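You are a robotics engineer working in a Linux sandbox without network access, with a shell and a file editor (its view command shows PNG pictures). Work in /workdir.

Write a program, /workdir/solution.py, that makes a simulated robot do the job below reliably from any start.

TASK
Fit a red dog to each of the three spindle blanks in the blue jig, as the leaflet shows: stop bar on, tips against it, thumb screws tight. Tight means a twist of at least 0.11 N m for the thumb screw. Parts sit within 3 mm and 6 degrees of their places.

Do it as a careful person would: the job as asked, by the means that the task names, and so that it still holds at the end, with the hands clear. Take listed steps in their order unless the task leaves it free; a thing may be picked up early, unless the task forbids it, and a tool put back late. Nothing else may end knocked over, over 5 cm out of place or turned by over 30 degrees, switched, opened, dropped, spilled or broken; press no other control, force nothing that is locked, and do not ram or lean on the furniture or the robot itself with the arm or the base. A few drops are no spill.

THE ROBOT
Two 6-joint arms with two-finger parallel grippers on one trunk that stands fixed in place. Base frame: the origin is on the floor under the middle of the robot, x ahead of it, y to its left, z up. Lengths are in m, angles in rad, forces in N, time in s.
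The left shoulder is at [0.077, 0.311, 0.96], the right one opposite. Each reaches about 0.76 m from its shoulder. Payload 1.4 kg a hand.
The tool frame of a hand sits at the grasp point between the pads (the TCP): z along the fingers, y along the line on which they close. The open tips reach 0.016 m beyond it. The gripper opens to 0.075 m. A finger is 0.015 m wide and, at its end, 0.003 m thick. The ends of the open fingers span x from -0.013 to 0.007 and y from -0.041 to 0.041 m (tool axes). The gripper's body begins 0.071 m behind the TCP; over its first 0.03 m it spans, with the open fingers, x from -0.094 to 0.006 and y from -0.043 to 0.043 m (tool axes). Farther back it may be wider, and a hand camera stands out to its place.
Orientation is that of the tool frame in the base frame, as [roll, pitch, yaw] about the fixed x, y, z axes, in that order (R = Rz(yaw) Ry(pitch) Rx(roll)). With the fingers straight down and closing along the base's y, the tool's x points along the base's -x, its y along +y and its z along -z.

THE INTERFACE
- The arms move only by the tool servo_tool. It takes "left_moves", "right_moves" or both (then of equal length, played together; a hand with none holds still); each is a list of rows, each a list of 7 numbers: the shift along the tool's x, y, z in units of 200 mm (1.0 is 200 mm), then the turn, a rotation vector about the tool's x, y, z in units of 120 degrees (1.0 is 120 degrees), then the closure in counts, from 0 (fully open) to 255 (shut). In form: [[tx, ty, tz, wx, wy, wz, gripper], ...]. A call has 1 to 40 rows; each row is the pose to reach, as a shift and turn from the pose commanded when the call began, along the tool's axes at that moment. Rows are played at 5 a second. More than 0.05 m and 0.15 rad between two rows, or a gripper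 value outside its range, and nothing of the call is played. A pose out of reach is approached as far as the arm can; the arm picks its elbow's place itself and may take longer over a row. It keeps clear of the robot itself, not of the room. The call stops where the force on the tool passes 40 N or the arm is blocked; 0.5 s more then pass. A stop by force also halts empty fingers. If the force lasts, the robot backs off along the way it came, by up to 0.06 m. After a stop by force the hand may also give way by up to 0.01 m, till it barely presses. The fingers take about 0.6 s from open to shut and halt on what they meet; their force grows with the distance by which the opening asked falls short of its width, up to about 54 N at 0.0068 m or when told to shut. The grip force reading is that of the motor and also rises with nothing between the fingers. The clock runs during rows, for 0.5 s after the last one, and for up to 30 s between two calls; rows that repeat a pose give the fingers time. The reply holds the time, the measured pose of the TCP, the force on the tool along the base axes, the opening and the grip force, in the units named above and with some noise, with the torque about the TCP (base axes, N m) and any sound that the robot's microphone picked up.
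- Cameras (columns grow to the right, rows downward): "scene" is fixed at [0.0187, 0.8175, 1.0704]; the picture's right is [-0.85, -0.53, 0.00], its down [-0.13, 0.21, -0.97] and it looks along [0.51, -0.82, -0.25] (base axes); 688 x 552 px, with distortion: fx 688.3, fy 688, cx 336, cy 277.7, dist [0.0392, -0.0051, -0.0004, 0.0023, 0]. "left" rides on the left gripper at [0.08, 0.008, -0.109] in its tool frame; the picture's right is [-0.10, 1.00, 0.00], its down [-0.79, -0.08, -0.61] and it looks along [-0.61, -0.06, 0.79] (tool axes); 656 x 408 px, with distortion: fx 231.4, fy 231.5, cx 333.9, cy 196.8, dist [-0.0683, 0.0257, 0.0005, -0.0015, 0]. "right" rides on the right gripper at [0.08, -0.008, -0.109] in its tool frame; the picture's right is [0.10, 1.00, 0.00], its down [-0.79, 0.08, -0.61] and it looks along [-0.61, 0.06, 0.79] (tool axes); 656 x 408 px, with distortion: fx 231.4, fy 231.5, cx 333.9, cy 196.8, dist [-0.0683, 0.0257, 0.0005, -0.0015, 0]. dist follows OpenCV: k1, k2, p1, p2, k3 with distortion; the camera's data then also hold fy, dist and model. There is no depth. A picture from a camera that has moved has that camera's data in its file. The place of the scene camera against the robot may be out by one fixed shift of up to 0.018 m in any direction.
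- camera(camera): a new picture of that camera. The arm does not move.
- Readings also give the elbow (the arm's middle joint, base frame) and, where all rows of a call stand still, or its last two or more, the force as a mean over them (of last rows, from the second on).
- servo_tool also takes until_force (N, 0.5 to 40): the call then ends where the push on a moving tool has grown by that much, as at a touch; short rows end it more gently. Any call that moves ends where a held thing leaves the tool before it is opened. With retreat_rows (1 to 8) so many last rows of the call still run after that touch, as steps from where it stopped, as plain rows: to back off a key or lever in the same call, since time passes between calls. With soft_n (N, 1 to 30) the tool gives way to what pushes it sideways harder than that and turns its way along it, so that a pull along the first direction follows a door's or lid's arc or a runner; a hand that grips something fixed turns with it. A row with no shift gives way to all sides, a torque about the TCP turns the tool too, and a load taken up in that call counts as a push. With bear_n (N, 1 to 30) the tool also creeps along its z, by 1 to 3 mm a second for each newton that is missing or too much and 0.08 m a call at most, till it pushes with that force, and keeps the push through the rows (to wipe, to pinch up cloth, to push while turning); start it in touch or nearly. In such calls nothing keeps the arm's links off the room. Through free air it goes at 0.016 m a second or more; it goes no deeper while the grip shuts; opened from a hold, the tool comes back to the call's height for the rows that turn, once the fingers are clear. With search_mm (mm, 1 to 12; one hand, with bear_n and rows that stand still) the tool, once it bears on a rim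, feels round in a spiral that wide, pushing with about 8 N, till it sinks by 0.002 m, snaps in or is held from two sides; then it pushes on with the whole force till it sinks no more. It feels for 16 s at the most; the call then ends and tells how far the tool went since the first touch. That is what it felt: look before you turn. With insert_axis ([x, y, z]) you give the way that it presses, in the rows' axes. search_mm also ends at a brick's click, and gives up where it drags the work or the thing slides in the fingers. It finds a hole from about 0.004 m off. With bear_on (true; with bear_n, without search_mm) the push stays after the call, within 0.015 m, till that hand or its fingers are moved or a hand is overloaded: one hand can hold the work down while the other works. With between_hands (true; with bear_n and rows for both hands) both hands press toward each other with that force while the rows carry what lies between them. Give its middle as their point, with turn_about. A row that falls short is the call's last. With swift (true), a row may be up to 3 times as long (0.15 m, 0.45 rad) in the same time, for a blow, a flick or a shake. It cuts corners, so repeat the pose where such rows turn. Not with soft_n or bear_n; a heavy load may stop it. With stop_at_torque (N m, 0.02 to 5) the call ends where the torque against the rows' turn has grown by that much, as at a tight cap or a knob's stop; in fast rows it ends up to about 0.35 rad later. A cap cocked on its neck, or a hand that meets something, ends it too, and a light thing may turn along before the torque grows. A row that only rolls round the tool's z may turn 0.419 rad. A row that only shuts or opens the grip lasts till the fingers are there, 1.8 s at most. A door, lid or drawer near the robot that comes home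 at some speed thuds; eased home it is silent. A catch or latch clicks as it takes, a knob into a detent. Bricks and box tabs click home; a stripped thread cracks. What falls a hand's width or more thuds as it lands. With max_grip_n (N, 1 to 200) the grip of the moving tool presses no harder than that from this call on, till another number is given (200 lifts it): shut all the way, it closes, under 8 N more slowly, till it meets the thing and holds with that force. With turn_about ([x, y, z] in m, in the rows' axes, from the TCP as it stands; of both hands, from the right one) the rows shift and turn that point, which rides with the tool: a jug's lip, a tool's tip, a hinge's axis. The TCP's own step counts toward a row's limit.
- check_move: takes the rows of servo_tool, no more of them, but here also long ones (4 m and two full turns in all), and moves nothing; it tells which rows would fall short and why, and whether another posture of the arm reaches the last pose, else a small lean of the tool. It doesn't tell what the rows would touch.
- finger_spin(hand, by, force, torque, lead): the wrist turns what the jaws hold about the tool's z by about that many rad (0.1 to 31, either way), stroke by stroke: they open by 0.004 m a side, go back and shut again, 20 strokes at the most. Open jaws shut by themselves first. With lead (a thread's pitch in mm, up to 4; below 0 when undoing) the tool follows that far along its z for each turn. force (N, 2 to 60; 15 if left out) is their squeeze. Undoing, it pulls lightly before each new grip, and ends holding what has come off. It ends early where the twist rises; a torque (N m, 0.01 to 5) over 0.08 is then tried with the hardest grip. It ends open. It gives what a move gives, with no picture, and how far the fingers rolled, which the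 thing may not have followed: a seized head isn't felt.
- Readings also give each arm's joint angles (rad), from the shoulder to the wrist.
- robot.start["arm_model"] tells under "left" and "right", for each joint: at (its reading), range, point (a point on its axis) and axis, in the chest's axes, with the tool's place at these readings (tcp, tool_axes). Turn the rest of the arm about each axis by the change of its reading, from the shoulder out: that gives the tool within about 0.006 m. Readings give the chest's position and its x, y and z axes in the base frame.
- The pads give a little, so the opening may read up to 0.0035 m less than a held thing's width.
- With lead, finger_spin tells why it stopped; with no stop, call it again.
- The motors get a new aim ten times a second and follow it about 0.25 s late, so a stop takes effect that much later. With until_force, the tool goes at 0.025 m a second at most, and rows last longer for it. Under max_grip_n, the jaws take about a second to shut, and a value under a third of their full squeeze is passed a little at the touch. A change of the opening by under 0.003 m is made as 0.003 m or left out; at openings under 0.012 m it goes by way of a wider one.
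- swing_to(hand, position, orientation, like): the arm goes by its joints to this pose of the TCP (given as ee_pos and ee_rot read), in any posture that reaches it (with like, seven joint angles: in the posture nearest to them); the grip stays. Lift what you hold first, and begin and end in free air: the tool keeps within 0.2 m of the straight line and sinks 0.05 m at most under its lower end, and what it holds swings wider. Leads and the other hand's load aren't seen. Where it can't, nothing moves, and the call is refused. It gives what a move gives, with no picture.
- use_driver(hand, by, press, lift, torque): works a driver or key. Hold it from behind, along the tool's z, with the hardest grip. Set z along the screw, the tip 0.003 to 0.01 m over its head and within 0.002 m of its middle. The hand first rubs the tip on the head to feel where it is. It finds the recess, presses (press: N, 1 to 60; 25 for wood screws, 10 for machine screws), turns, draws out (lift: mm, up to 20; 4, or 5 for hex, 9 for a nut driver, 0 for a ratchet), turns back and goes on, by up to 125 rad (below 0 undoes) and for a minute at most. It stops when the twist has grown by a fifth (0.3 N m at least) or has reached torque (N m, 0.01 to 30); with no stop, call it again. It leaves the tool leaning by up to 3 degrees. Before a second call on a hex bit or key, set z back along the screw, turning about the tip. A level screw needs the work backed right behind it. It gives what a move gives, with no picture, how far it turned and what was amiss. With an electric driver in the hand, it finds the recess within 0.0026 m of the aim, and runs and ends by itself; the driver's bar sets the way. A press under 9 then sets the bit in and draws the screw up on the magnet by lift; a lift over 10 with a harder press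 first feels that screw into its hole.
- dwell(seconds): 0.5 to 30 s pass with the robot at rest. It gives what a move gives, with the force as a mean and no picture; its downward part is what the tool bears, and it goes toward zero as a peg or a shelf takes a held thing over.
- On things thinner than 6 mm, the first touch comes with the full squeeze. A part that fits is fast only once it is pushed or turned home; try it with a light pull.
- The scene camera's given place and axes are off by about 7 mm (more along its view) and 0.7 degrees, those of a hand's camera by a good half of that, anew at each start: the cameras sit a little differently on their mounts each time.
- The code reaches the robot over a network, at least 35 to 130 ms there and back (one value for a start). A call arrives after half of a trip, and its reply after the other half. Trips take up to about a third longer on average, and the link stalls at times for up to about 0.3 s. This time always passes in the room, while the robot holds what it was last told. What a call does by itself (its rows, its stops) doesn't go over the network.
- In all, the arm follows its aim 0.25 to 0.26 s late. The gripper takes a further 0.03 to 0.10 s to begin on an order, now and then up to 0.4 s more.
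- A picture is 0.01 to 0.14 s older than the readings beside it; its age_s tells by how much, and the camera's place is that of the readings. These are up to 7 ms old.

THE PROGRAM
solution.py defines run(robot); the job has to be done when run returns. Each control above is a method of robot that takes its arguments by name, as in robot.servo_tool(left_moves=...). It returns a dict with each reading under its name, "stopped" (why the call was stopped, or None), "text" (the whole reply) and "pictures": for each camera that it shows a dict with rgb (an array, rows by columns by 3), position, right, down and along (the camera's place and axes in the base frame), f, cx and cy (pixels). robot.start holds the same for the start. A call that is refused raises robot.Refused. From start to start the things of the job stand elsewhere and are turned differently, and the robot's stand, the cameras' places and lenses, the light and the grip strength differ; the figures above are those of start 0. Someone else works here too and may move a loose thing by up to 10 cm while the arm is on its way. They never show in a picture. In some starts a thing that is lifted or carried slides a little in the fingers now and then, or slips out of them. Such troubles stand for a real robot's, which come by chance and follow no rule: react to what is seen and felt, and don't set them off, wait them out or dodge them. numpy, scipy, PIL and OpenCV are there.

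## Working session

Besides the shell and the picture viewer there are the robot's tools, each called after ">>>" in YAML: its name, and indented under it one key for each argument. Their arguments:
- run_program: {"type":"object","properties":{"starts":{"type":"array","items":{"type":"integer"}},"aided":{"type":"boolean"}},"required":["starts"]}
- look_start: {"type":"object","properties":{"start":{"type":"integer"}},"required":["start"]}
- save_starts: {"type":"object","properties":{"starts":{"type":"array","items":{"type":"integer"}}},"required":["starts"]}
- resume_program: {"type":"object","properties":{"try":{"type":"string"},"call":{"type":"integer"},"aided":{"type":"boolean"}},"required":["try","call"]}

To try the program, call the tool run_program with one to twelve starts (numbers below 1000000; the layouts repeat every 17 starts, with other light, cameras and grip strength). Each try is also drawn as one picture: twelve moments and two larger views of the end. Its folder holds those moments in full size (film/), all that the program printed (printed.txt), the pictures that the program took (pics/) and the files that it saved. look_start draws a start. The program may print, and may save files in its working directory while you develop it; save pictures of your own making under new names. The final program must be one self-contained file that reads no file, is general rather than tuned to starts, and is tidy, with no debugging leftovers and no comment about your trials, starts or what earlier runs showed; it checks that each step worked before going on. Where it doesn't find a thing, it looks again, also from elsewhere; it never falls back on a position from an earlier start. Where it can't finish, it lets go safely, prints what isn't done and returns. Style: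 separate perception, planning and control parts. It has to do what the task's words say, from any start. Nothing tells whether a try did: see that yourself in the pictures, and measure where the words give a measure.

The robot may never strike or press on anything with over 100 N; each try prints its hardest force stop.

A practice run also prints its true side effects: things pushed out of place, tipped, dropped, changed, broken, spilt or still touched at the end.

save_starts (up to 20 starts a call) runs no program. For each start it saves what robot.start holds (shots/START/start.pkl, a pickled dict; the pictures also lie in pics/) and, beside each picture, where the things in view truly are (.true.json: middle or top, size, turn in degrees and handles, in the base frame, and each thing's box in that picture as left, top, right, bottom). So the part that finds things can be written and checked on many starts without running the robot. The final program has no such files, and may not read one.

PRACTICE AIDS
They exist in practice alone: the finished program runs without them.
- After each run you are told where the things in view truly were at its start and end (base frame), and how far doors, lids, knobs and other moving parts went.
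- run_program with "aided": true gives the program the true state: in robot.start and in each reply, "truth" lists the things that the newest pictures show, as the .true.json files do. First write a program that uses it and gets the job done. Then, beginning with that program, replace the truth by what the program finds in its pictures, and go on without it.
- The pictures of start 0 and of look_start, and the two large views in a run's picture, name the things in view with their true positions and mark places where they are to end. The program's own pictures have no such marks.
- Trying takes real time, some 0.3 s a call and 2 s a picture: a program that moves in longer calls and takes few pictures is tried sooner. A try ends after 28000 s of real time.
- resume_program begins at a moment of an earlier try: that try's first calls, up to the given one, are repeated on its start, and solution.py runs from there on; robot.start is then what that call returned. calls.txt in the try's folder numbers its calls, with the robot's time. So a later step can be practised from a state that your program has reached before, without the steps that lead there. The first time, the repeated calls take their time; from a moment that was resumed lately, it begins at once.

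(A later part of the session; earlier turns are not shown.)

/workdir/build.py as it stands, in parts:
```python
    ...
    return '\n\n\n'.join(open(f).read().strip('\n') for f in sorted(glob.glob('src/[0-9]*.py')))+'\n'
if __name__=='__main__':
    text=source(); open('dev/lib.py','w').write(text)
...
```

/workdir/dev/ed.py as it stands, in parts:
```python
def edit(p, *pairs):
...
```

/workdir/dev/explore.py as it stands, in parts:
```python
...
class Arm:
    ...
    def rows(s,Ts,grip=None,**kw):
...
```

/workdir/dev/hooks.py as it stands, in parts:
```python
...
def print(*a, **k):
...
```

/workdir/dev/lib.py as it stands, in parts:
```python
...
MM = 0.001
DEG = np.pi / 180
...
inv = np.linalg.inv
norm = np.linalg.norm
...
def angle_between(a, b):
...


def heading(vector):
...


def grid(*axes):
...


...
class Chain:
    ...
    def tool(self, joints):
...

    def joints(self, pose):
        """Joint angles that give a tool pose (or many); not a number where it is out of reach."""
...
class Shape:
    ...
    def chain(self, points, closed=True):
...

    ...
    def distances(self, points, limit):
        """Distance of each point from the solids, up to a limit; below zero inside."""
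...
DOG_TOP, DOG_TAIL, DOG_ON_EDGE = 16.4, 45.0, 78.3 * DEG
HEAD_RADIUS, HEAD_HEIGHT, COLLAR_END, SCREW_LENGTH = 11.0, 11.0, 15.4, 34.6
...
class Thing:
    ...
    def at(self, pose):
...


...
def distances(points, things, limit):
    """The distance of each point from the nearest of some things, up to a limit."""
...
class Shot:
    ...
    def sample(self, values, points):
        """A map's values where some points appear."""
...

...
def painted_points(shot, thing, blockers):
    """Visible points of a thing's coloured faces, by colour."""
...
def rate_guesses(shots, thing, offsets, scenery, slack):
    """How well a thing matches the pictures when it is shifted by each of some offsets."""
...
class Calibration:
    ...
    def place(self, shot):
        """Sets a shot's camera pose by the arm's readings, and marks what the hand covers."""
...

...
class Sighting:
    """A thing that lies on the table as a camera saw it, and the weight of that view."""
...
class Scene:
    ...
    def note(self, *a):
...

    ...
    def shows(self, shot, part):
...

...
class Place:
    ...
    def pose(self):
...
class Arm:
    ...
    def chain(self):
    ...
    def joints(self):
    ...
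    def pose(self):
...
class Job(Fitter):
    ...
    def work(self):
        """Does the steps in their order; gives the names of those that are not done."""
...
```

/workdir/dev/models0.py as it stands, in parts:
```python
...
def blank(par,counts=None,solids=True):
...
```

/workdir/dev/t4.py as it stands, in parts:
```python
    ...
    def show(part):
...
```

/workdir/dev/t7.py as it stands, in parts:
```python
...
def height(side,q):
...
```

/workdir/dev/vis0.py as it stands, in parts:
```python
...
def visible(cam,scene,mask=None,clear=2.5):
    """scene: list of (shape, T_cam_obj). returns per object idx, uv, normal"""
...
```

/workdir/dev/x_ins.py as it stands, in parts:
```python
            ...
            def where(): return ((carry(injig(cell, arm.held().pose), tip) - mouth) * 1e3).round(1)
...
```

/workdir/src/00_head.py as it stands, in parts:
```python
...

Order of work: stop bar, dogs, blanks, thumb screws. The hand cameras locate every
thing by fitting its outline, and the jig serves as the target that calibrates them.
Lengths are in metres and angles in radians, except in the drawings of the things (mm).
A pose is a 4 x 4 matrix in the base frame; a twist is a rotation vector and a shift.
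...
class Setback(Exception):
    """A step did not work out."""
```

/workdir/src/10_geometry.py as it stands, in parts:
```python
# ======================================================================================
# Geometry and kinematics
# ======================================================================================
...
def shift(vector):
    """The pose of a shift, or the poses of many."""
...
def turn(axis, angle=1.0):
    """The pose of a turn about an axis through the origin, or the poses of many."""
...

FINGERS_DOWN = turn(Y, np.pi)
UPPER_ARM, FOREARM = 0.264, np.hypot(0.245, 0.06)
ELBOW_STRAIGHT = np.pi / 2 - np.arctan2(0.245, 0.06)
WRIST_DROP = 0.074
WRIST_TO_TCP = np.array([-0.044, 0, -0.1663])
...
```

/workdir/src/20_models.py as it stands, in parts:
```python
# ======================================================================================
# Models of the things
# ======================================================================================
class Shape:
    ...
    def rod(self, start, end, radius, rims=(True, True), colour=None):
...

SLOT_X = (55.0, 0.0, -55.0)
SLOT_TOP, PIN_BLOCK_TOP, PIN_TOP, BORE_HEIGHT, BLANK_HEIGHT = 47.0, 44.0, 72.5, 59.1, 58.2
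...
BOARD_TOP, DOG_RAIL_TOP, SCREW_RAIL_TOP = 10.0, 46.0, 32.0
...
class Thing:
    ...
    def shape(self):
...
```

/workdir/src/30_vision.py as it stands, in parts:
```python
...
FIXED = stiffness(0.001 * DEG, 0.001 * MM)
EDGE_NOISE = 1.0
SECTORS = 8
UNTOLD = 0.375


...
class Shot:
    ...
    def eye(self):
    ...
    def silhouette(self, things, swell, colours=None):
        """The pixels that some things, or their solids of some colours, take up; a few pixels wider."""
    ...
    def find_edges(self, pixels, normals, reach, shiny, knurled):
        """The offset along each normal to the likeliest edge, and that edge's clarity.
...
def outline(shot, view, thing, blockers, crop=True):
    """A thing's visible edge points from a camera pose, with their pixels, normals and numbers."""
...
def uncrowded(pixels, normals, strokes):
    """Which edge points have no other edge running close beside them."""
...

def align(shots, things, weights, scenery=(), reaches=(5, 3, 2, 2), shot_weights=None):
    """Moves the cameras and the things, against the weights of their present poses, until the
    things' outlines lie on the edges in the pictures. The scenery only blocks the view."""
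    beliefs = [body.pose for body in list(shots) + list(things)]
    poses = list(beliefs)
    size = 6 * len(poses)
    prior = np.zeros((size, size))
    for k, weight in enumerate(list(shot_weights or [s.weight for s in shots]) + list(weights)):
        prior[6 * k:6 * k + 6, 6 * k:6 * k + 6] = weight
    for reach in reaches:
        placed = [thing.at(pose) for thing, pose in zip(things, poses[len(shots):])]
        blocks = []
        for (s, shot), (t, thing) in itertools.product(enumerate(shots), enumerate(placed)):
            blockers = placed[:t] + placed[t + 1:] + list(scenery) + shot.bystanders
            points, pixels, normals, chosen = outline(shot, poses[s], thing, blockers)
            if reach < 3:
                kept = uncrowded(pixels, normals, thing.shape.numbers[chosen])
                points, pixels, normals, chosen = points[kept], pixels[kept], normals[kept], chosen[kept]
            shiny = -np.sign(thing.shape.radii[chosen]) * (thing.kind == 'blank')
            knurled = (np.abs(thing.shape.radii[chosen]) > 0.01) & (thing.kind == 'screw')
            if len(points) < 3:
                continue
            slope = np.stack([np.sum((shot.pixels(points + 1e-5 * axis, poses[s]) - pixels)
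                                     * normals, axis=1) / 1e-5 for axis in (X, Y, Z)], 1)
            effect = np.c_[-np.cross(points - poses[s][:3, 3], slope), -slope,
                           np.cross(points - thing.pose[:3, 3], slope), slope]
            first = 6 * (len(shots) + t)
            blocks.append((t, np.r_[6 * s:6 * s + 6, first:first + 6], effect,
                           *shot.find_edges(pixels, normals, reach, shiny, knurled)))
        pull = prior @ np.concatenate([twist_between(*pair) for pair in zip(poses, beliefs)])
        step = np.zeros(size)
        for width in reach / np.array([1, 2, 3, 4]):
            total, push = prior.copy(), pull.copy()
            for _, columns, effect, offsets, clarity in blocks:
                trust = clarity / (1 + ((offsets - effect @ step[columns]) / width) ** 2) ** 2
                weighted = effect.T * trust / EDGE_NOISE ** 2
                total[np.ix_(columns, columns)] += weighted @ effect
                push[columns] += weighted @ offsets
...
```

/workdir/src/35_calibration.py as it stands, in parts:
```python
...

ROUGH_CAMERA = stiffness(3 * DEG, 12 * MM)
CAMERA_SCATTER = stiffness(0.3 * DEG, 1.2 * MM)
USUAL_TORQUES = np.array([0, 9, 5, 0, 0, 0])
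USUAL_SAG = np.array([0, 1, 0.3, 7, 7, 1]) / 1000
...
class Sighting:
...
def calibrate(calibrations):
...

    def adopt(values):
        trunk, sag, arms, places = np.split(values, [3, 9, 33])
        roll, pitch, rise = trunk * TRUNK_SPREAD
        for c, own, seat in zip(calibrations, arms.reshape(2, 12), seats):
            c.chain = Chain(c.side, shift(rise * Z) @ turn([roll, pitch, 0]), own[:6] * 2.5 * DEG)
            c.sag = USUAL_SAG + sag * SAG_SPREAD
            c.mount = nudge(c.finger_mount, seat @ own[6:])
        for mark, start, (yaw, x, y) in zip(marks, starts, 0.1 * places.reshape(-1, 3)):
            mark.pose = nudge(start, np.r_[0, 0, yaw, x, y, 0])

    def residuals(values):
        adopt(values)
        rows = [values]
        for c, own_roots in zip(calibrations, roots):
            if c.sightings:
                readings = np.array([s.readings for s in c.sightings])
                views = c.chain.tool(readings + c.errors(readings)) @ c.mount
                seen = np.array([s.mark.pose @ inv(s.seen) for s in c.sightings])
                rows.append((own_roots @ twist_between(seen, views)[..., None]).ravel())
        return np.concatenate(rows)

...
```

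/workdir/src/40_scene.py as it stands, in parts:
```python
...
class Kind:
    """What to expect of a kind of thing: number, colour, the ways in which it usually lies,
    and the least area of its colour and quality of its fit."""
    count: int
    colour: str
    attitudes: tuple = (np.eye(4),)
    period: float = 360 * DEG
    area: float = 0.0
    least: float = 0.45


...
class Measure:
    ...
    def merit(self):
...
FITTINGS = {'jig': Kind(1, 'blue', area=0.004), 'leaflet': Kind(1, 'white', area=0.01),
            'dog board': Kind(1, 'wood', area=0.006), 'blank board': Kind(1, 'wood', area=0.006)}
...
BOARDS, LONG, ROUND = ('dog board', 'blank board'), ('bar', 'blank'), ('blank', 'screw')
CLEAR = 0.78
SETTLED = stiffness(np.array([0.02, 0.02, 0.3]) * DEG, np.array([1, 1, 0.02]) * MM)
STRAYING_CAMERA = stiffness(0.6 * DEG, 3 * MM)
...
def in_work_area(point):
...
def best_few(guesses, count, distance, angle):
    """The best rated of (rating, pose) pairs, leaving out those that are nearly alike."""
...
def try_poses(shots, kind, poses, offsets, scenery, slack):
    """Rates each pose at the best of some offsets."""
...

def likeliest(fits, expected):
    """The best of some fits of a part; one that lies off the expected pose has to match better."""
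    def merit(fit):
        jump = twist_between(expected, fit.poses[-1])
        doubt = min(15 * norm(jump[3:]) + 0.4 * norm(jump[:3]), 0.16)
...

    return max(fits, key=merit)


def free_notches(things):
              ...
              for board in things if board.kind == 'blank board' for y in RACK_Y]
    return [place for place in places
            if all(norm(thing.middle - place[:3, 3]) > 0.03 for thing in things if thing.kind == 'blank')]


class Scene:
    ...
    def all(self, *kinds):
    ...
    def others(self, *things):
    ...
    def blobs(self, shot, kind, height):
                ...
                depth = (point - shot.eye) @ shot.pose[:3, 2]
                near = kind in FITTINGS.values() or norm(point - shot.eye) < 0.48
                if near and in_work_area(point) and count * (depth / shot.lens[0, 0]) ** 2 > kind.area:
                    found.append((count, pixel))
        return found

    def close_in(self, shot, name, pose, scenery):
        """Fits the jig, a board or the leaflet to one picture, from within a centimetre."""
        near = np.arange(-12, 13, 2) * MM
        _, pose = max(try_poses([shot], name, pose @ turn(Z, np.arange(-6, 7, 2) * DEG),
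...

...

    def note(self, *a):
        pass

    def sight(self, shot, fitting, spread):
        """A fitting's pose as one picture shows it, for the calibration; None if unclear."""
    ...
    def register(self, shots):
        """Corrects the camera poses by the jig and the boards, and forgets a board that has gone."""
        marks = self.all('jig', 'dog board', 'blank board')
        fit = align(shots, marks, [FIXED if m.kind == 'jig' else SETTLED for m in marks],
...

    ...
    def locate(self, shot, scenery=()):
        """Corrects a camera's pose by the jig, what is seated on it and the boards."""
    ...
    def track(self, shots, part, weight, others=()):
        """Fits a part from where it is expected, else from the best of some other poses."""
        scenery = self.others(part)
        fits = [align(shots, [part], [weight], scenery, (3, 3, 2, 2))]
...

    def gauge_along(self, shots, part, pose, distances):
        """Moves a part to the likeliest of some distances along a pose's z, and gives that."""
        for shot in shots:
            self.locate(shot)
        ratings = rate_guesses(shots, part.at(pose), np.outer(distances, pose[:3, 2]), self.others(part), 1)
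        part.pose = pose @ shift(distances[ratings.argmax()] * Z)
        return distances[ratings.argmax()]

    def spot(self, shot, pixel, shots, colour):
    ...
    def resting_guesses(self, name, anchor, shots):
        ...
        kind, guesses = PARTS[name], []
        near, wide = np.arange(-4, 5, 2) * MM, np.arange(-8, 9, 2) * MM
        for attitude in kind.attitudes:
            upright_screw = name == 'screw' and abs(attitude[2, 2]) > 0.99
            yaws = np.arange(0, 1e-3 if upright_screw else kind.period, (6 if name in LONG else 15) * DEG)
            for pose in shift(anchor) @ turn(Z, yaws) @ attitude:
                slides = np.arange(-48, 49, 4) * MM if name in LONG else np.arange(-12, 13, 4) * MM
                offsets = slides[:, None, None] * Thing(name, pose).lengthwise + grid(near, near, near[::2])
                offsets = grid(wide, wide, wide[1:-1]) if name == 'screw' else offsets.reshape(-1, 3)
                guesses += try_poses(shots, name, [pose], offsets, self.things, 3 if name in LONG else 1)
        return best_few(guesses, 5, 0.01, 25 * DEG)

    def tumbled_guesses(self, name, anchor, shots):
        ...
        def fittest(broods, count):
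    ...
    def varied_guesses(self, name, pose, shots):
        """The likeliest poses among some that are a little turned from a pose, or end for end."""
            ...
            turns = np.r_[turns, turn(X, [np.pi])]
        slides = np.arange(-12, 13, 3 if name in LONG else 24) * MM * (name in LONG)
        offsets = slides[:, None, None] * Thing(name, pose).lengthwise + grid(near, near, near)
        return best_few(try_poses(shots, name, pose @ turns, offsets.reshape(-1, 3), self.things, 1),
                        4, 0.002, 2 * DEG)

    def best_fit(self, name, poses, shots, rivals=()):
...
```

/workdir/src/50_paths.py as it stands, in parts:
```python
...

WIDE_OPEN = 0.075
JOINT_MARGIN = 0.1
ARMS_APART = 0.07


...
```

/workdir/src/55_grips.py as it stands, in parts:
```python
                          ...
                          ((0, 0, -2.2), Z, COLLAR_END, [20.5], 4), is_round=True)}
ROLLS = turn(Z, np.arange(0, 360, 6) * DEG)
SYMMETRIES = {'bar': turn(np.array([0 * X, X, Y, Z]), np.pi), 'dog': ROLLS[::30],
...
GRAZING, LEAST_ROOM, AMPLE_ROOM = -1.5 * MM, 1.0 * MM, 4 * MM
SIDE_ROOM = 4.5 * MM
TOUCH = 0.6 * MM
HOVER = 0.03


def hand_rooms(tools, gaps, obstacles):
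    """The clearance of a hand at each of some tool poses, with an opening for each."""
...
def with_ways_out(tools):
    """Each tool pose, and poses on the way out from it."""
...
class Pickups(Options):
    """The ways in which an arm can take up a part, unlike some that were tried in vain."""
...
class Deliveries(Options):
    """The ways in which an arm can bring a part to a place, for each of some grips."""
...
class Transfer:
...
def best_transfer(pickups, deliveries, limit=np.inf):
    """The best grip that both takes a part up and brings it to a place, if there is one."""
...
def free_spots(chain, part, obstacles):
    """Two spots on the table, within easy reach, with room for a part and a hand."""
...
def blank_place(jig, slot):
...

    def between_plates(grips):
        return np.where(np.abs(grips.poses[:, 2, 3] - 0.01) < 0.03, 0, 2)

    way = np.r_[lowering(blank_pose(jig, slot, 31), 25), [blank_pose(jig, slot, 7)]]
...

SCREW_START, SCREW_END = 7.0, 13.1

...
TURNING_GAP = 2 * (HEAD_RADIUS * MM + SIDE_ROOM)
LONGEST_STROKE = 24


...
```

```bash
cd /workdir; cat dev/ed.py; cat > /tmp/lint.py <<'E'
import ast,glob,sys
for f in sorted(glob.glob('/workdir/src/[0-9]*.py')):
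    t=open(f).read()
    for i,l in enumerate(t.splitlines(),1):
        if len(l)>100 and '.note(' not in l: print('%s:%d: %s'%(f[13:15],i,l))
if len(sys.argv)>1:
  for f in sorted(glob.glob('/workdir/src/[0-9]*.py')):
    m=ast.parse(open(f).read()); out=[]
    for n in m.body:
        if isinstance(n,(ast.FunctionDef,ast.ClassDef)):
            if not ast.get_docstring(n): out.append('%s(%d)'%(n.name,n.end_lineno-n.lineno))
            if isinstance(n,ast.ClassDef):
                out+=['%s.%s(%d)'%(n.name,k.name,k.end_lineno-k.lineno) for k in n.body if isinstance(k,ast.FunctionDef) and not ast.get_docstring(k) and k.name!='__init__']
    print(f[13:],' '.join(out))
E
python3 /tmp/lint.py d
```

```text
def edit(p, *pairs):
    p = '/workdir/' + p
    s=open(p).read()
    for a,b in pairs:
        assert s.count(a)==1, (p,a,s.count(a))
        s=s.replace(a,b)
    open(p,'w').write(s)
20:185:         shape.rod((x - 5.9, 0, DOG_RAIL_TOP + 12), (x + 5.9, 0, DOG_RAIL_TOP + 12), 12.1, colour='red')
20:383:     return [Thing('finger+', pose @ shift(gap / 2 * Y)), Thing('finger-', pose @ shift(-gap / 2 * Y)),
30:69:         return np.where(local[..., 2:] > 0.015, bent * np.diag(self.lens)[:2] + self.lens[:2, 2], -1e4)
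30:84:         """The pixels that some things, or their solids of some colours, take up; a few pixels wider."""
30:103:             explained |= self.silhouette([thing for thing in scenery if thing.kind == 'jig'], 4, [None])
30:224:                 points, pixels, normals, chosen = points[kept], pixels[kept], normals[kept], chosen[kept]
30:272:             counts[name] = counts.get(name, 0) + np.array([near[row, column][inside].sum(), inside.sum()])
35:112:             slopes = np.array([residuals(values + 1e-4 * e) - misfit for e in np.eye(len(values))]) / 1e-4
40:32:          'dog': Kind(3, 'red', (np.eye(4), turn(Y, 90 * DEG), turn(X, DOG_ON_EDGE)), 360 * DEG, 8e-5, 0.52),
40:88:             if all(norm(thing.middle - place[:3, 3]) > 0.03 for thing in things if thing.kind == 'blank')]
40:120:                 if near and in_work_area(point) and count * (depth / shot.lens[0, 0]) ** 2 > kind.area:
40:182:         guesses = try_poses([shot], fitting.kind, fitting.pose @ turn(Z, np.array([-5, 0, 5]) * DEG),
40:190:         return Sighting(shot.readings, fitting, inv(fit.poses[0]) @ shot.pose @ seen, fit.weights[0])
40:193:         """Corrects the camera poses by the jig and the boards, and forgets a board that has gone."""
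40:215:         traces = np.concatenate([shot.sample(cv2.dilate(shot.traces(colour, scenery), np.ones((3, 3))),
40:216:                                              painted_points(shot, part, scenery + shot.bystanders)[colour])
40:231:         marks = self.all('jig', *BOARDS) + [part for part in self.all('bar', 'dog', 'blank') if part.seated]
40:244:             ratings = sum(rate_guesses([shot], mark, offsets, self.others(mark), 2) for mark in marks[:3])
40:248:         shot.pose, shot.weight = (fit.poses[0], fit.weights[0]) if match > 0.5 else (start, STRAYING_CAMERA)
40:256:             slides = np.array([-48, -36, -24, -12, 12, 24, 36, 48] if part.kind in LONG else []) * MM
40:274:         ratings = rate_guesses(shots, part.at(pose), np.outer(distances, pose[:3, 2]), self.others(part), 1)
40:298:             yaws = np.arange(0, 1e-3 if upright_screw else kind.period, (6 if name in LONG else 15) * DEG)
40:301:                 offsets = slides[:, None, None] * Thing(name, pose).lengthwise + grid(near, near, near[::2])
40:302:                 offsets = grid(wide, wide, wide[1:-1]) if name == 'screw' else offsets.reshape(-1, 3)
40:303:                 guesses += try_poses(shots, name, [pose], offsets, self.things, 3 if name in LONG else 1)
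40:307:         """Poses of any attitude near a point, bred to cover the traces of a part in all pictures."""
40:322:         seeds = anchor + random.uniform(-1, 1, (100000, 3)) * np.minimum(shape.size + 0.01, (1, 1, 0.05))
40:330:             steps, spins = random.normal(size=(2, len(poses), 50, 3)) * np.linspace(0, spread, 50)[:, None]
40:331:             ratings, poses = fittest(poses[:, None] @ shift(steps * strides) @ turn(spins / shape.size), 1)
40:334:             poses = shift(poses[:, :3, 3]) @ turn(Z, heading(axes)) @ turn(Y, angle_between(axes, Z))
40:346:         return best_few(try_poses(shots, name, pose @ turns, offsets.reshape(-1, 3), self.things, 1),
40:360:                 last, fit = fit, self.best_fit(name, self.varied_guesses(name, fit.pose, shots), shots, [fit])
50:72:         steps = self.chain.joints(shift(0.05 * grid((-1, 0, 1), (-1, 0, 1), [1])) @ self.chain.tool(joints))
50:113:         cost += 3 * np.exp(-(angle_between(-sight @ telling.T, telling @ (eye - target)) / (45 * DEG)) ** 2)
55:52: SKEWS = {'bar': grid([0], (-25, -17, -9, 0, 9, 17, 25), (-48, -36, -24, -12, 0, 12, 24, 36, 48)) * DEG,
55:58:     """Points on the shut hand, sparser away from the tips, and their travel per metre of opening."""
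55:199:             return self.pose @ turn(Z, np.arctan2(local[1, 0] - local[0, 1], local[0, 0] + local[1, 1]))
55:222:         paths = np.concatenate([with_ways_out(shift(self.drop * Z) @ tools[:, -1]), tools[:, :-1]], 1)
55:271:              + 40 * np.maximum(part.shape.size + 0.06 - room, 0) + 2 * norm(spots - part.middle, axis=1))
55:298:                 second = best_transfer(Pickups(chain, part.at(at_rest), obstacles), onward, limit - cost)
55:307:     for spot, yaw in itertools.product(free_spots(chain, load, obstacles), np.arange(0, 360, 60) * DEG):
55:313:     """The arm and the transfer that bring a part to a place, or to a spot where it can be taken anew."""
55:326:                 first = best_transfer(pickups[k], Deliveries(chain, aside, grips, obstacles), limit - cost)
55:367:     sideways, forward, face, twist = grid(np.arange(-45, 46, 15), (-12, 0, 12), (-90, 0, 90), (-15, 0, 15)).T
55:368:     upright = turn(Z, heading(ahead)) @ turn(X, sideways * DEG) @ turn(Y, forward * DEG) @ turn(X, np.pi)
55:394:         return np.where(np.abs(grips.widths - 2 * HEAD_RADIUS * MM) < 3.5 * MM, 1.5 * hidden, np.inf)
55:405:     """Tool poses, in the screw's frame, of the best clockwise stroke on its head, and their merit."""
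55:414:             free[free] = hand_rooms(tools[1, free], np.full(free.sum(), TURNING_GAP), obstacles) > AMPLE_ROOM
60:80:         self.trim = shot.pose @ inv(self.calibration.chain.tool(joints) @ self.calibration.finger_mount)
60:96:             steps += [(joints, opening) for joints in resample(self.ideal, [last, aim], 0.046, 0.138)[1:]]
60:122:         lead, anchor, aims = np.clip(self.aim - wanted[0] - pushes[0], -JOINT_LAG, JOINT_LAG), wanted[0], []
60:143:             path += [*resample(self.chain, [path[-1], *waypoints], stride, min(12 * stride, 0.12))[1:]]
60:156:                       for start, end in zip((self.pose, *poses), poses)), stride=stride, force=force)
60:181:         shot = Shot(picture, self.side, readings - BACKLASH * self.senses, self.gap, list(bystanders))
70:25:         return Mover(arm.chain, arm.gap, self.scene.things + self.unseen + [FURNITURE], shunned, arm.load)
70:69:                 sighting = self.scene.sight(shot, fitting, 0.012 if len(own.sightings) > 3 else 0.06)
75:42:                 self.scene.update(self.look_twice(patch(spot, 0.07, 0.02), (0.18, 0.3)), self.wanted())
75:50:         part = self.scene.adopt(kind, self.scene.recognise(kind, part.pose[:3, 3], shots, [part.pose]))
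75:101:         guesses = try_poses([shot], arm.load.kind, turns @ arm.load.pose, grid(near, [0], near), [], 1)
75:141:         """Measures the load against the jig; unless the hand is bent by pressing, steers by that."""
75:167:         """Lays the load on the table, at the first of some places that the hold allows or anyhow."""
80:28:             arm.push([1.5 * sway - 3 * Z for sway in (0 * X, X, Y, -X, -Y, X, Y, -X, -Y, 0 * X)], entry[:3, 3])
80:46:             leaning = shift(-short * direction) @ swivel(entry, mouth, LEAN * np.cross(Z, direction))
80:157:         """Runs a screw in with a light grip, which slips at the seat, then tightens it with a firm one."""
90:31:         chains, obstacles = [each.calibration.chain for each in self.arms], self.scene.things + [FURNITURE]
90:37:         """Gets a part into a place, by way of the table if it needs another grip; gives the part."""
90:44:                 k, transfer = plan_transfer([each.calibration.chain for each in self.arms], part, place,
90:77:         blank = self.blanks[slot] = self.put(blank_place(self.scene.one('jig'), slot), self.seat_blank)
00_head.py 
10_geometry.py unit(2) carry(1) angle_between(1) heading(1) grid(1) mirror(1) Chain.moved(3) Chain.tool(1)
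20_models.py Shape.stroke(3) Shape.line(4) Shape.chain(2) Shape.arc(5) Shape.solid(4) Shape.prism(6) Shape.box(3) Shape.cylinder(4) Shape.rod(6) Shape.finish(8) draw_link(4) Thing(18) Thing.shape(1) Thing.middle(1) Thing.lengthwise(1) Thing.at(1) arm_things(3) skin_of(1)
30_vision.py disc(1) colour_mask(10) Shot.eye(1) Shot.image(1) Shot.colour(1) Shot.ray(2)
35_calibration.py read_pose(3)
40_scene.py Measure.merit(1) on_level(2) in_work_area(1) Scene.all(1) Scene.one(1) Scene.loose(1) Scene.others(1) Scene.note(1) Scene.shows(1) Scene.best_fit(2) Scene.find_racked_blanks(7)
50_paths.py rest_joints(1) Mover.room(5)
55_grips.py Options.best(3) Place.pose(1) Place.holds(2) on_table(2) lowering(1) bar_place(2) dog_place(2) screw_depth(1) screw_place(7)
60_control.py Link.order(4) Arm.reading(1) Arm.chain(1) Arm.joints(2) Arm.pose(1) Arm.gap(1) Arm.is_empty(1) Arm.things(1) Arm.readings_at(1) Arm.obey(4) Arm.joints_for(4) Arm.picture(6) Arm.set_opening(2)
70_cell.py Cell.other(1) Cell.mover(3) Cell.travel(2) Cell.park(3) Cell.shoot(1) Cell.look(2) Cell.wanted(2) Cell.survey(8)
75_handling.py probes_on(2) Handler.move_load(1)
80_fitting.py raised(1) Fitter.seat_dog(7)
90_job.py Job.lying_in(2) Job.fit_bar(3) Job.fit_dog(3) Job.fit_blank(3) Job.fit_screw(3) run(4)
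```

```bash
cd /workdir; cat > /tmp/tidy1.py <<'E'
exec(open('/workdir/dev/ed.py').read())
import ast
def doc(path, texts):
    """adds docstrings to functions that have none"""
    p='/workdir/'+path; t=open(p).read(); L=t.splitlines(); m=ast.parse(t); todo=[]
    for n in m.body:
        for name,k in ([(n.name,n)] if isinstance(n,(ast.FunctionDef,ast.ClassDef)) else [])+([(n.name+'.'+k.name,k) for k in n.body if isinstance(k,ast.FunctionDef)] if isinstance(n,ast.ClassDef) else []):
            if name in texts:
                assert not ast.get_docstring(k),name
                b=k.body[0]; line=min([b.lineno]+[d.lineno for d in getattr(b,'decorator_list',[])])
                todo.append((line-1,' '*b.col_offset+'"""'+texts.pop(name)+'"""'))
    assert not texts,texts
    for i,s in sorted(todo,reverse=True): L.insert(i,s)
    open(p,'w').write('\n'.join(L)+'\n')
if __name__=='__main__':
  edit('src/00_head.py',('''Order of work: stop bar, dogs, blanks, thumb screws. The hand cameras locate every
thing by fitting its outline, and the jig serves as the target that calibrates them.
Lengths''','''Order of work: stop bar, dogs, blanks, thumb screws. The hand cameras locate every thing by
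fitting its outline, and the jig serves as the target that calibrates them.

The parts of this file:
    Basics      geometry, the arms' kinematics, and drawings of the things and of the hands
    Perception  from pictures to the poses of the hands and of the things
    Planning    clear routes, viewpoints, grips and strokes; nothing here moves the robot
    Control     the arms' motions, and the skills that are made of them
    The job     the steps in their order, and what is done after a setback

Lengths'''),
('''    """A step did not work out."""''','''    """A step did not work out."""'''))
  edit('src/10_geometry.py',('# Geometry and kinematics','# Basics: geometry and kinematics'),
('''FINGERS_DOWN = turn(Y, np.pi)
UPPER_ARM''','''FINGERS_DOWN = turn(Y, np.pi)

# The arm's build: link lengths, joint ranges, and each link's mass (kg) and centre of mass.
UPPER_ARM'''))
  doc('src/10_geometry.py',{'carry':'Points of a pose\'s own frame, in the frame that the pose is given in.',
   'heading':'The angle of a vector about z.','grid':'Every combination of one value from each of some lists, as rows.',
   'Chain.moved':'The same arm with its base carried by a pose.'})
  edit('src/20_models.py',('# Models of the things','# Basics: drawings of the things and of the hands'),
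('''        shape.rod((x - 5.9, 0, DOG_RAIL_TOP + 12), (x + 5.9, 0, DOG_RAIL_TOP + 12), 12.1, colour='red')
''','''        bore = np.array([x, 0, DOG_RAIL_TOP + 12])
        shape.rod(bore - 5.9 * X, bore + 5.9 * X, 12.1, colour='red')
'''),
('''    return [Thing('finger+', pose @ shift(gap / 2 * Y)), Thing('finger-', pose @ shift(-gap / 2 * Y)),
''','''    return [Thing('finger+', pose @ shift(gap / 2 * Y)),
            Thing('finger-', pose @ shift(-gap / 2 * Y)),
'''),
('SLOT_X = (55.0','# Measures of the jig, the boards and the parts, in mm.\nSLOT_X = (55.0'),
)
  doc('src/20_models.py',{'Shape.stroke':'Adds one edge, as points with their directions.',
   'Shape.solid':'Adds the convex hull of some points, without any edges.',
   'Shape.prism':'The edges of an outline swept along an offset; foot tells whether its start shows.',
   'Shape.cylinder':'Adds a round solid, without any edges.',
   'Shape.rod':'A cylinder with its two flanks, and with those of its rims that show.',
   'Shape.finish':'Gathers the edges into arrays and works out the bounds.',
   'draw_link':'A link of the arm, as a thick tube through some points.',
   'Thing':'A drawing at a pose; a part is seated once it is known to be in its place on the jig.',
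   'Thing.lengthwise':'The direction in which the thing is longest.',
   'arm_things':'The hand and the links of an arm in a posture.',
   'skin_of':'Points on the faces of some things, in the base frame.'})
  edit('src/30_vision.py',
('''EDGE_NOISE = 1.0
SECTORS = 8
UNTOLD = 0.375
''','''EDGE_NOISE = 1.0  # in pixels
SECTORS = 8  # edge directions that are told apart
UNTOLD = 0.375  # the trace of a colour where a picture cannot tell, between 0 and 1
'''),
('''        return np.where(local[..., 2:] > 0.015, bent * np.diag(self.lens)[:2] + self.lens[:2, 2], -1e4)
''','''        pixels = bent * np.diag(self.lens)[:2] + self.lens[:2, 2]
        return np.where(local[..., 2:] > 0.015, pixels, -1e4)
'''),
('"""The pixels that some things, or their solids of some colours, take up; a few pixels wider."""',
 '"""The pixels that some things, or their solids of some colours, take up; swollen a bit."""'),
('''            explained |= self.silhouette([thing for thing in scenery if thing.kind == 'jig'], 4, [None])
''','''            jigs = [thing for thing in scenery if thing.kind == 'jig']
            explained |= self.silhouette(jigs, 4, [None])
'''),
('''def align(shots, things, weights, scenery=(), reaches=(5, 3, 2, 2), shot_weights=None):
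    """Moves the cameras and the things, against the weights of their present poses, until the
    things' outlines lie on the edges in the pictures. The scenery only blocks the view."""
''','''def edge_evidence(shot, view, thing, blockers, reach):
    """Compares a thing's outline from a camera pose with the edges within a reach (pixels).

    Gives, for each visible edge point, how twists of camera and thing move it across its edge,
    the offset to the edge that was found, and that edge's clarity; None if too few are visible.
    """
    points, pixels, normals, chosen = outline(shot, view, thing, blockers)
    if reach < 3:
        kept = uncrowded(pixels, normals, thing.shape.numbers[chosen])
        points, pixels, normals, chosen = points[kept], pixels[kept], normals[kept], chosen[kept]
    if len(points) < 3:
        return None
    shiny = -np.sign(thing.shape.radii[chosen]) * (thing.kind == 'blank')
    knurled = (np.abs(thing.shape.radii[chosen]) > 0.01) & (thing.kind == 'screw')
    slope = np.stack([np.sum((shot.pixels(points + 1e-5 * axis, view) - pixels) * normals, axis=1)
                      / 1e-5 for axis in (X, Y, Z)], 1)
    effect = np.c_[-np.cross(points - view[:3, 3], slope), -slope,
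                   np.cross(points - thing.pose[:3, 3], slope), slope]
    return effect, *shot.find_edges(pixels, normals, reach, shiny, knurled)


def align(shots, things, weights, scenery=(), reaches=(5, 3, 2, 2), shot_weights=None):
    """Moves cameras and things until the things' outlines lie on the edges in the pictures.

    The weights hold them back at their present poses. The scenery only blocks the view.
    There is one round for each of the reaches, within which edges are looked for.
    """
'''),
('''            points, pixels, normals, chosen = outline(shot, poses[s], thing, blockers)
            if reach < 3:
                kept = uncrowded(pixels, normals, thing.shape.numbers[chosen])
                points, pixels, normals, chosen = points[kept], pixels[kept], normals[kept], chosen[kept]
            shiny = -np.sign(thing.shape.radii[chosen]) * (thing.kind == 'blank')
            knurled = (np.abs(thing.shape.radii[chosen]) > 0.01) & (thing.kind == 'screw')
            if len(points) < 3:
                continue
            slope = np.stack([np.sum((shot.pixels(points + 1e-5 * axis, poses[s]) - pixels)
                                     * normals, axis=1) / 1e-5 for axis in (X, Y, Z)], 1)
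            effect = np.c_[-np.cross(points - poses[s][:3, 3], slope), -slope,
                           np.cross(points - thing.pose[:3, 3], slope), slope]
            first = 6 * (len(shots) + t)
            blocks.append((t, np.r_[6 * s:6 * s + 6, first:first + 6], effect,
                           *shot.find_edges(pixels, normals, reach, shiny, knurled)))
''','''            evidence = edge_evidence(shot, poses[s], thing, blockers, reach)
            if evidence:
                first = 6 * (len(shots) + t)
                blocks.append((t, np.r_[6 * s:6 * s + 6, first:first + 6], *evidence))
'''),
('''            counts[name] = counts.get(name, 0) + np.array([near[row, column][inside].sum(), inside.sum()])
''','''            hits = near[row, column][inside].sum()
            counts[name] = counts.get(name, 0) + np.array([hits, inside.sum()])
'''))
  doc('src/30_vision.py',{'colour_mask':'The pixels that have a named colour, whatever their brightness.',
   'Shot.ray':'The direction in which a pixel looks, in the base frame.'})
  edit('src/35_calibration.py',
('''            slopes = np.array([residuals(values + 1e-4 * e) - misfit for e in np.eye(len(values))]) / 1e-4
''','''            nearby = values + 1e-4 * np.eye(len(values))
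            slopes = (np.array([residuals(each) for each in nearby]) - misfit) / 1e-4
'''),
('''ROUGH_CAMERA = stiffness''','''# How well a camera's pose is known by the readings, before and after the calibration.
ROUGH_CAMERA = stiffness'''),
('''USUAL_TORQUES = np''','''
# The joints give under the arm's weight (rad per N m, beyond the usual torques), and the trunk
# may stand askew (roll, pitch, rise). The spreads tell how far the calibration may move these.
USUAL_TORQUES = np'''),
('''    def adopt(values):
''','''    def adopt(values):
        """Sets all unknowns from their values, which count in standard deviations."""
'''),
('''    def residuals(values):
''','''    def residuals(values):
        """The values themselves, and how far each camera then is from where it saw itself."""
'''))
  doc('src/35_calibration.py',{'read_pose':"The tool pose that the motors' readings give."})
E
python3 /tmp/tidy1.py; python3 /tmp/lint.py | head -5
```

```text
40:32:          'dog': Kind(3, 'red', (np.eye(4), turn(Y, 90 * DEG), turn(X, DOG_ON_EDGE)), 360 * DEG, 8e-5, 0.52),
40:88:             if all(norm(thing.middle - place[:3, 3]) > 0.03 for thing in things if thing.kind == 'blank')]
40:120:                 if near and in_work_area(point) and count * (depth / shot.lens[0, 0]) ** 2 > kind.area:
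40:182:         guesses = try_poses([shot], fitting.kind, fitting.pose @ turn(Z, np.array([-5, 0, 5]) * DEG),
40:190:         return Sighting(shot.readings, fitting, inv(fit.poses[0]) @ shot.pose @ seen, fit.weights[0])
```

```bash
cd /workdir; cat > /tmp/tidy2.py <<'E'
__name__='lib'; exec(open('/tmp/tidy1.py').read())
edit('src/40_scene.py',
('''    """What to expect of a kind of thing: number, colour, the ways in which it usually lies,
    and the least area of its colour and quality of its fit."""
''','''    """What to expect of a kind of thing.

    The attitudes are the ways in which it usually lies, and the period is the turn after which
    it looks the same. It shows at least an area of its colour, and a least quality of fit.
    """
'''),
('''         'dog': Kind(3, 'red', (np.eye(4), turn(Y, 90 * DEG), turn(X, DOG_ON_EDGE)), 360 * DEG, 8e-5, 0.52),
''','''         'dog': Kind(3, 'red', (np.eye(4), turn(Y, 90 * DEG), turn(X, DOG_ON_EDGE)),
                     360 * DEG, 8e-5, 0.52),
'''),
('CLEAR = 0.78\n','CLEAR = 0.78  # the quality of a fit that leaves no doubt\n'),
('''    return [place for place in places
            if all(norm(thing.middle - place[:3, 3]) > 0.03 for thing in things if thing.kind == 'blank')]
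''','''    taken = [thing.middle for thing in things if thing.kind == 'blank']
    return [place for place in places if all(norm(spot - place[:3, 3]) > 0.03 for spot in taken)]
'''),
('''                near = kind in FITTINGS.values() or norm(point - shot.eye) < 0.48
                if near and in_work_area(point) and count * (depth / shot.lens[0, 0]) ** 2 > kind.area:
''','''                area = count * (depth / shot.lens[0, 0]) ** 2
                near = kind in FITTINGS.values() or norm(point - shot.eye) < 0.48
                if near and in_work_area(point) and area > kind.area:
'''),
('''        """Fits the jig, a board or the leaflet to one picture, from within a centimetre."""
''','''        """Fits the jig or a board to one picture, from within a centimetre.

        Gives the quality of the fit, the pose on the table and the pose as the camera sees it.
        """
'''),
('''        guesses = try_poses([shot], fitting.kind, fitting.pose @ turn(Z, np.array([-5, 0, 5]) * DEG),
                            grid(wide, wide, [0]), scenery, 4)
''','''        poses = fitting.pose @ turn(Z, np.array([-5, 0, 5]) * DEG)
        guesses = try_poses([shot], fitting.kind, poses, grid(wide, wide, [0]), scenery, 4)
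'''),
('''        return Sighting(shot.readings, fitting, inv(fit.poses[0]) @ shot.pose @ seen, fit.weights[0])
''','''        seen = inv(fit.poses[0]) @ shot.pose @ seen
        return Sighting(shot.readings, fitting, seen, fit.weights[0])
'''),
('"""Corrects the camera poses by the jig and the boards, and forgets a board that has gone."""',
 '"""Corrects the camera poses by the jig and the boards; a moved board is sought anew."""'),
("marks = self.all('jig', 'dog board', 'blank board')","marks = self.all('jig', *BOARDS)"),
('''        traces = np.concatenate([shot.sample(cv2.dilate(shot.traces(colour, scenery), np.ones((3, 3))),
                                             painted_points(shot, part, scenery + shot.bystanders)[colour])
                                 for shot in shots] + [[UNTOLD] * 10])
''','''        traces = np.full(10, UNTOLD)
        for shot in shots:
            points = painted_points(shot, part, scenery + shot.bystanders)[colour]
            near = cv2.dilate(shot.traces(colour, scenery), np.ones((3, 3)))
            traces = np.r_[traces, shot.sample(near, points)]
'''),
('''        marks = self.all('jig', *BOARDS) + [part for part in self.all('bar', 'dog', 'blank') if part.seated]
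''','''        seated = [part for part in self.all('bar', 'dog', 'blank') if part.seated]
        marks = self.all('jig', *BOARDS) + seated
'''),
('''            ratings = sum(rate_guesses([shot], mark, offsets, self.others(mark), 2) for mark in marks[:3])
''','''            ratings = sum(rate_guesses([shot], mark, offsets, self.others(mark), 2)
                          for mark in marks[:3])
'''),
('''        shot.pose, shot.weight = (fit.poses[0], fit.weights[0]) if match > 0.5 else (start, STRAYING_CAMERA)
''','''        if match > 0.5:
            shot.pose, shot.weight = fit.poses[0], fit.weights[0]
        else:
            shot.pose, shot.weight = start, STRAYING_CAMERA
'''),
('''        """Fits a part from where it is expected, else from the best of some other poses."""
''','''        """Fits a part from where it is expected, or from other poses; tells whether it is seen."""
'''),
('''            slides = np.array([-48, -36, -24, -12, 12, 24, 36, 48] if part.kind in LONG else []) * MM
            poses = [part.pose, *others, *shift(np.outer(slides, part.lengthwise)) @ part.pose]
''','''            slides = [-48, -36, -24, -12, 12, 24, 36, 48] if part.kind in LONG else []
            poses = [part.pose, *others, *shift(np.outer(slides, part.lengthwise) * MM) @ part.pose]
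'''),
('''    def gauge_along(self, shots, part, pose, distances):
        """Moves a part to the likeliest of some distances along a pose's z, and gives that."""
        for shot in shots:
            self.locate(shot)
        ratings = rate_guesses(shots, part.at(pose), np.outer(distances, pose[:3, 2]), self.others(part), 1)
        part.pose = pose @ shift(distances[ratings.argmax()] * Z)
        return distances[ratings.argmax()]
''','''    def gauge_along(self, shots, part, pose, slides):
        """Moves a part to the likeliest of some slides along a pose's z, and gives that slide."""
        for shot in shots:
            self.locate(shot)
        offsets = np.outer(slides, pose[:3, 2])
        slide = slides[rate_guesses(shots, part.at(pose), offsets, self.others(part), 1).argmax()]
        part.pose = pose @ shift(slide * Z)
        return slide
'''),
('''        near, wide = np.arange(-4, 5, 2) * MM, np.arange(-8, 9, 2) * MM
        for attitude in kind.attitudes:
            upright_screw = name == 'screw' and abs(attitude[2, 2]) > 0.99
            yaws = np.arange(0, 1e-3 if upright_screw else kind.period, (6 if name in LONG else 15) * DEG)
            for pose in shift(anchor) @ turn(Z, yaws) @ attitude:
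                slides = np.arange(-48, 49, 4) * MM if name in LONG else np.arange(-12, 13, 4) * MM
                offsets = slides[:, None, None] * Thing(name, pose).lengthwise + grid(near, near, near[::2])
                offsets = grid(wide, wide, wide[1:-1]) if name == 'screw' else offsets.reshape(-1, 3)
                guesses += try_poses(shots, name, [pose], offsets, self.things, 3 if name in LONG else 1)
''','''        near, wide = np.arange(-4, 5, 2) * MM, np.arange(-8, 9, 2) * MM
        yaw_step, travel, slack = (6 * DEG, 48, 3) if name in LONG else (15 * DEG, 12, 1)
        slides = np.arange(-travel, travel + 1, 4) * MM
        for attitude in kind.attitudes:
            upright_screw = name == 'screw' and abs(attitude[2, 2]) > 0.99
            yaws = [0.0] if upright_screw else np.arange(0, kind.period, yaw_step)
            for pose in shift(anchor) @ turn(Z, yaws) @ attitude:
                offsets = (grid(wide, wide, wide[1:-1]) if name == 'screw'
                           else slid(grid(near, near, near[::2]), Thing(name, pose), slides))
                guesses += try_poses(shots, name, [pose], offsets, self.things, slack)
'''),
('''def likeliest(fits, expected):''','''def slid(offsets, thing, slides):
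    """Each of some offsets with each of some slides along a thing's length."""
    return (slides[:, None, None] * thing.lengthwise + offsets).reshape(-1, 3)


def likeliest(fits, expected):'''),
('"""Poses of any attitude near a point, bred to cover the traces of a part in all pictures."""',
 '"""Poses of any attitude near a point, bred to cover a part\'s traces in all pictures."""'),
('''        seeds = anchor + random.uniform(-1, 1, (100000, 3)) * np.minimum(shape.size + 0.01, (1, 1, 0.05))
''','''        extent = np.minimum(shape.size + 0.01, (1, 1, 0.05))
        seeds = anchor + random.uniform(-1, 1, (100000, 3)) * extent
'''),
('''            steps, spins = random.normal(size=(2, len(poses), 50, 3)) * np.linspace(0, spread, 50)[:, None]
            ratings, poses = fittest(poses[:, None] @ shift(steps * strides) @ turn(spins / shape.size), 1)
        if name in ROUND:
            axes = poses[:, :3, 2]
            poses = shift(poses[:, :3, 3]) @ turn(Z, heading(axes)) @ turn(Y, angle_between(axes, Z))
''','''            sizes = np.linspace(0, spread, 50)[:, None]
            steps, spins = random.normal(size=(2, len(poses), 50, 3)) * sizes
            broods = poses[:, None] @ shift(steps * strides) @ turn(spins / shape.size)
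            ratings, poses = fittest(broods, 1)
        if name in ROUND:
            axes, middles = poses[:, :3, 2], poses[:, :3, 3]
            poses = shift(middles) @ turn(Z, heading(axes)) @ turn(Y, angle_between(axes, Z))
'''),
('''        slides = np.arange(-12, 13, 3 if name in LONG else 24) * MM * (name in LONG)
        offsets = slides[:, None, None] * Thing(name, pose).lengthwise + grid(near, near, near)
        return best_few(try_poses(shots, name, pose @ turns, offsets.reshape(-1, 3), self.things, 1),
                        4, 0.002, 2 * DEG)
''','''        slides = np.arange(-12, 13, 3) * MM if name in LONG else np.zeros(1)
        offsets = slid(grid(near, near, near), Thing(name, pose), slides)
        guesses = try_poses(shots, name, pose @ turns, offsets, self.things, 1)
        return best_few(guesses, 4, 0.002, 2 * DEG)
'''),
('''                last, fit = fit, self.best_fit(name, self.varied_guesses(name, fit.pose, shots), shots, [fit])
''','''                last = fit
                fit = self.best_fit(name, self.varied_guesses(name, fit.pose, shots), shots, [fit])
'''),
('''    def note(self, *a):
        pass

''',''))
doc('src/40_scene.py',{'Measure.merit':'The quality, marked down where few edge points bear it out.',
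 'on_level':"Where a pixel's ray comes down to a height.",
 'Scene.shows':'Whether enough of a part is in view to track it.',
 'Scene.best_fit':'The best of the fits that start from some poses, and of some rival fits.',
 'Scene.find_racked_blanks':'Looks for blanks, either way round, in the notches of their board.'})
edit('src/50_paths.py',
('''WIDE_OPEN = 0.075
JOINT_MARGIN = 0.1
ARMS_APART = 0.07
''','''WIDE_OPEN = 0.075
JOINT_MARGIN = 0.1  # kept from the ends of the joints' ranges
ARMS_APART = 0.07  # kept between the arms, on top of any margin
'''),
('''        steps = self.chain.joints(shift(0.05 * grid((-1, 0, 1), (-1, 0, 1), [1])) @ self.chain.tool(joints))
''','''        upward = shift(0.05 * grid((-1, 0, 1), (-1, 0, 1), [1]))
        steps = self.chain.joints(upward @ self.chain.tool(joints))
'''),
('''        cost += 3 * np.exp(-(angle_between(-sight @ telling.T, telling @ (eye - target)) / (45 * DEG)) ** 2)
''','''        apart = angle_between(-sight @ telling.T, telling @ (eye - target))
        cost += 3 * np.exp(-(apart / (45 * DEG)) ** 2)
'''))
doc('src/50_paths.py',{'rest_joints':'The posture in which an arm waits, clear of the work.',
 'Mover.room':'The clearance of hand, load and forearm in a posture, up to a limit.'})
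edit('src/55_grips.py',
('''SKEWS = {'bar': grid([0], (-25, -17, -9, 0, 9, 17, 25), (-48, -36, -24, -12, 0, 12, 24, 36, 48)) * DEG,
''','''SKEWS = {'bar': grid([0], (-25, -17, -9, 0, 9, 17, 25), np.arange(-48, 49, 12)) * DEG,
'''),
('"""Points on the shut hand, sparser away from the tips, and their travel per metre of opening."""',
 '"""Points on the shut hand, densest at the tips, and their travel per metre of opening."""'),
('''SIDE_ROOM = 4.5 * MM
TOUCH = 0.6 * MM
HOVER = 0.03
''','''SIDE_ROOM = 4.5 * MM  # between an open jaw and the part
TOUCH = 0.6 * MM  # by which a fingertip may come down onto what lies under the part
HOVER = 0.03  # from a part to where the hand begins its way to it
'''),
('''            return self.pose @ turn(Z, np.arctan2(local[1, 0] - local[0, 1], local[0, 0] + local[1, 1]))
''','''            roll = np.arctan2(local[1, 0] - local[0, 1], local[0, 0] + local[1, 1])
            return self.pose @ turn(Z, roll)
'''),
('''        paths = np.concatenate([with_ways_out(shift(self.drop * Z) @ tools[:, -1]), tools[:, :-1]], 1)
''','''        releases = shift(self.drop * Z) @ tools[:, -1]
        paths = np.concatenate([with_ways_out(releases), tools[:, :-1]], 1)
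'''),
('''             + 40 * np.maximum(part.shape.size + 0.06 - room, 0) + 2 * norm(spots - part.middle, axis=1))
''','''             + 40 * np.maximum(part.shape.size + 0.06 - room, 0)
             + 2 * norm(spots - part.middle, axis=1))
'''),
('''                second = best_transfer(Pickups(chain, part.at(at_rest), obstacles), onward, limit - cost)
''','''                pickups = Pickups(chain, part.at(at_rest), obstacles)
                second = best_transfer(pickups, onward, limit - cost)
'''),
('''    for spot, yaw in itertools.product(free_spots(chain, load, obstacles), np.arange(0, 360, 60) * DEG):
''','''    yaws = np.arange(0, 360, 60) * DEG
    for spot, yaw in itertools.product(free_spots(chain, load, obstacles), yaws):
'''),
('"""The arm and the transfer that bring a part to a place, or to a spot where it can be taken anew."""',
 '"""The arm and the transfer that bring a part to a place, or to a spot for a better grip."""'),
('''                first = best_transfer(pickups[k], Deliveries(chain, aside, grips, obstacles), limit - cost)
''','''                ways_aside = Deliveries(chain, aside, grips, obstacles)
                first = best_transfer(pickups[k], ways_aside, limit - cost)
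'''),
('''    sideways, forward, face, twist = grid(np.arange(-45, 46, 15), (-12, 0, 12), (-90, 0, 90), (-15, 0, 15)).T
    upright = turn(Z, heading(ahead)) @ turn(X, sideways * DEG) @ turn(Y, forward * DEG) @ turn(X, np.pi)
''','''    sideways, forward, face, twist = grid(np.arange(-45, 46, 15), (-12, 0, 12),
                                          (-90, 0, 90), (-15, 0, 15)).T
    upright = (turn(Z, heading(ahead)) @ turn(X, sideways * DEG) @ turn(Y, forward * DEG)
               @ turn(X, np.pi))
'''),
('SCREW_START, SCREW_END = 7.0, 13.1','# Depths (mm) of a screw\'s tip in its dog: where the thread takes, and where it meets the blank.\nSCREW_START, SCREW_END = 7.0, 13.1'),
('''        return np.where(np.abs(grips.widths - 2 * HEAD_RADIUS * MM) < 3.5 * MM, 1.5 * hidden, np.inf)
''','''        across_head = np.abs(grips.widths - 2 * HEAD_RADIUS * MM) < 3.5 * MM
        return np.where(across_head, 1.5 * hidden, np.inf)
'''),
('LONGEST_STROKE = 24\n','LONGEST_STROKE = 24  # in steps of ROLLS\n'),
('"""Tool poses, in the screw\'s frame, of the best clockwise stroke on its head, and their merit."""',
 '"""Tool poses, in a screw\'s frame, of the best clockwise stroke on its head, and the merit."""'),
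('''            free[free] = hand_rooms(tools[1, free], np.full(free.sum(), TURNING_GAP), obstacles) > AMPLE_ROOM
''','''            gaps = np.full(free.sum(), TURNING_GAP)
            free[free] = hand_rooms(tools[1, free], gaps, obstacles) > AMPLE_ROOM
'''),
('''    def between_plates(grips):
''','''    def between_plates(grips):
        """A grip between the notched plates, if possible."""
'''),
('''ROLLS = turn(Z''','''
# The turns after which a part looks and fits the same.
ROLLS = turn(Z'''))
doc('src/55_grips.py',{'Options.best':'The best way for a grip, or None if it has none.',
 'Place.holds':'Whether a part is in this place, within the leeway.',
 'on_table':'The pose of a part that touches the table at a spot.',
 'lowering':'A way straight down to a pose, by way of some heights (mm) above it.',
 'bar_place':'Over both pins, down on their block.','dog_place':'Tail down in a slot, with the bore in line with the notches.',
 'screw_depth':'How many mm below the top of a dog the tip of a screw is.',
 'screw_place':'Standing in the threaded hole of a dog, not yet turned.'})
E
python3 /tmp/tidy2.py; python3 /tmp/lint.py | cut -c1-60 | head -30
```

```text
60:80:         self.trim = shot.pose @ inv(self.calibration.
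60:96:             steps += [(joints, opening) for joints in
60:122:         lead, anchor, aims = np.clip(self.aim - want
60:143:             path += [*resample(self.chain, [path[-1]
60:156:                       for start, end in zip((self.po
60:181:         shot = Shot(picture, self.side, readings - B
70:25:         return Mover(arm.chain, arm.gap, self.scene.t
70:69:                 sighting = self.scene.sight(shot, fit
75:42:                 self.scene.update(self.look_twice(pat
75:50:         part = self.scene.adopt(kind, self.scene.reco
75:101:         guesses = try_poses([shot], arm.load.kind, t
75:141:         """Measures the load against the jig; unless
75:167:         """Lays the load on the table, at the first 
80:28:             arm.push([1.5 * sway - 3 * Z for sway in 
80:46:             leaning = shift(-short * direction) @ swi
80:157:         """Runs a screw in with a light grip, which 
90:31:         chains, obstacles = [each.calibration.chain f
90:37:         """Gets a part into a place, by way of the ta
90:44:                 k, transfer = plan_transfer([each.cal
90:77:         blank = self.blanks[slot] = self.put(blank_pl
```

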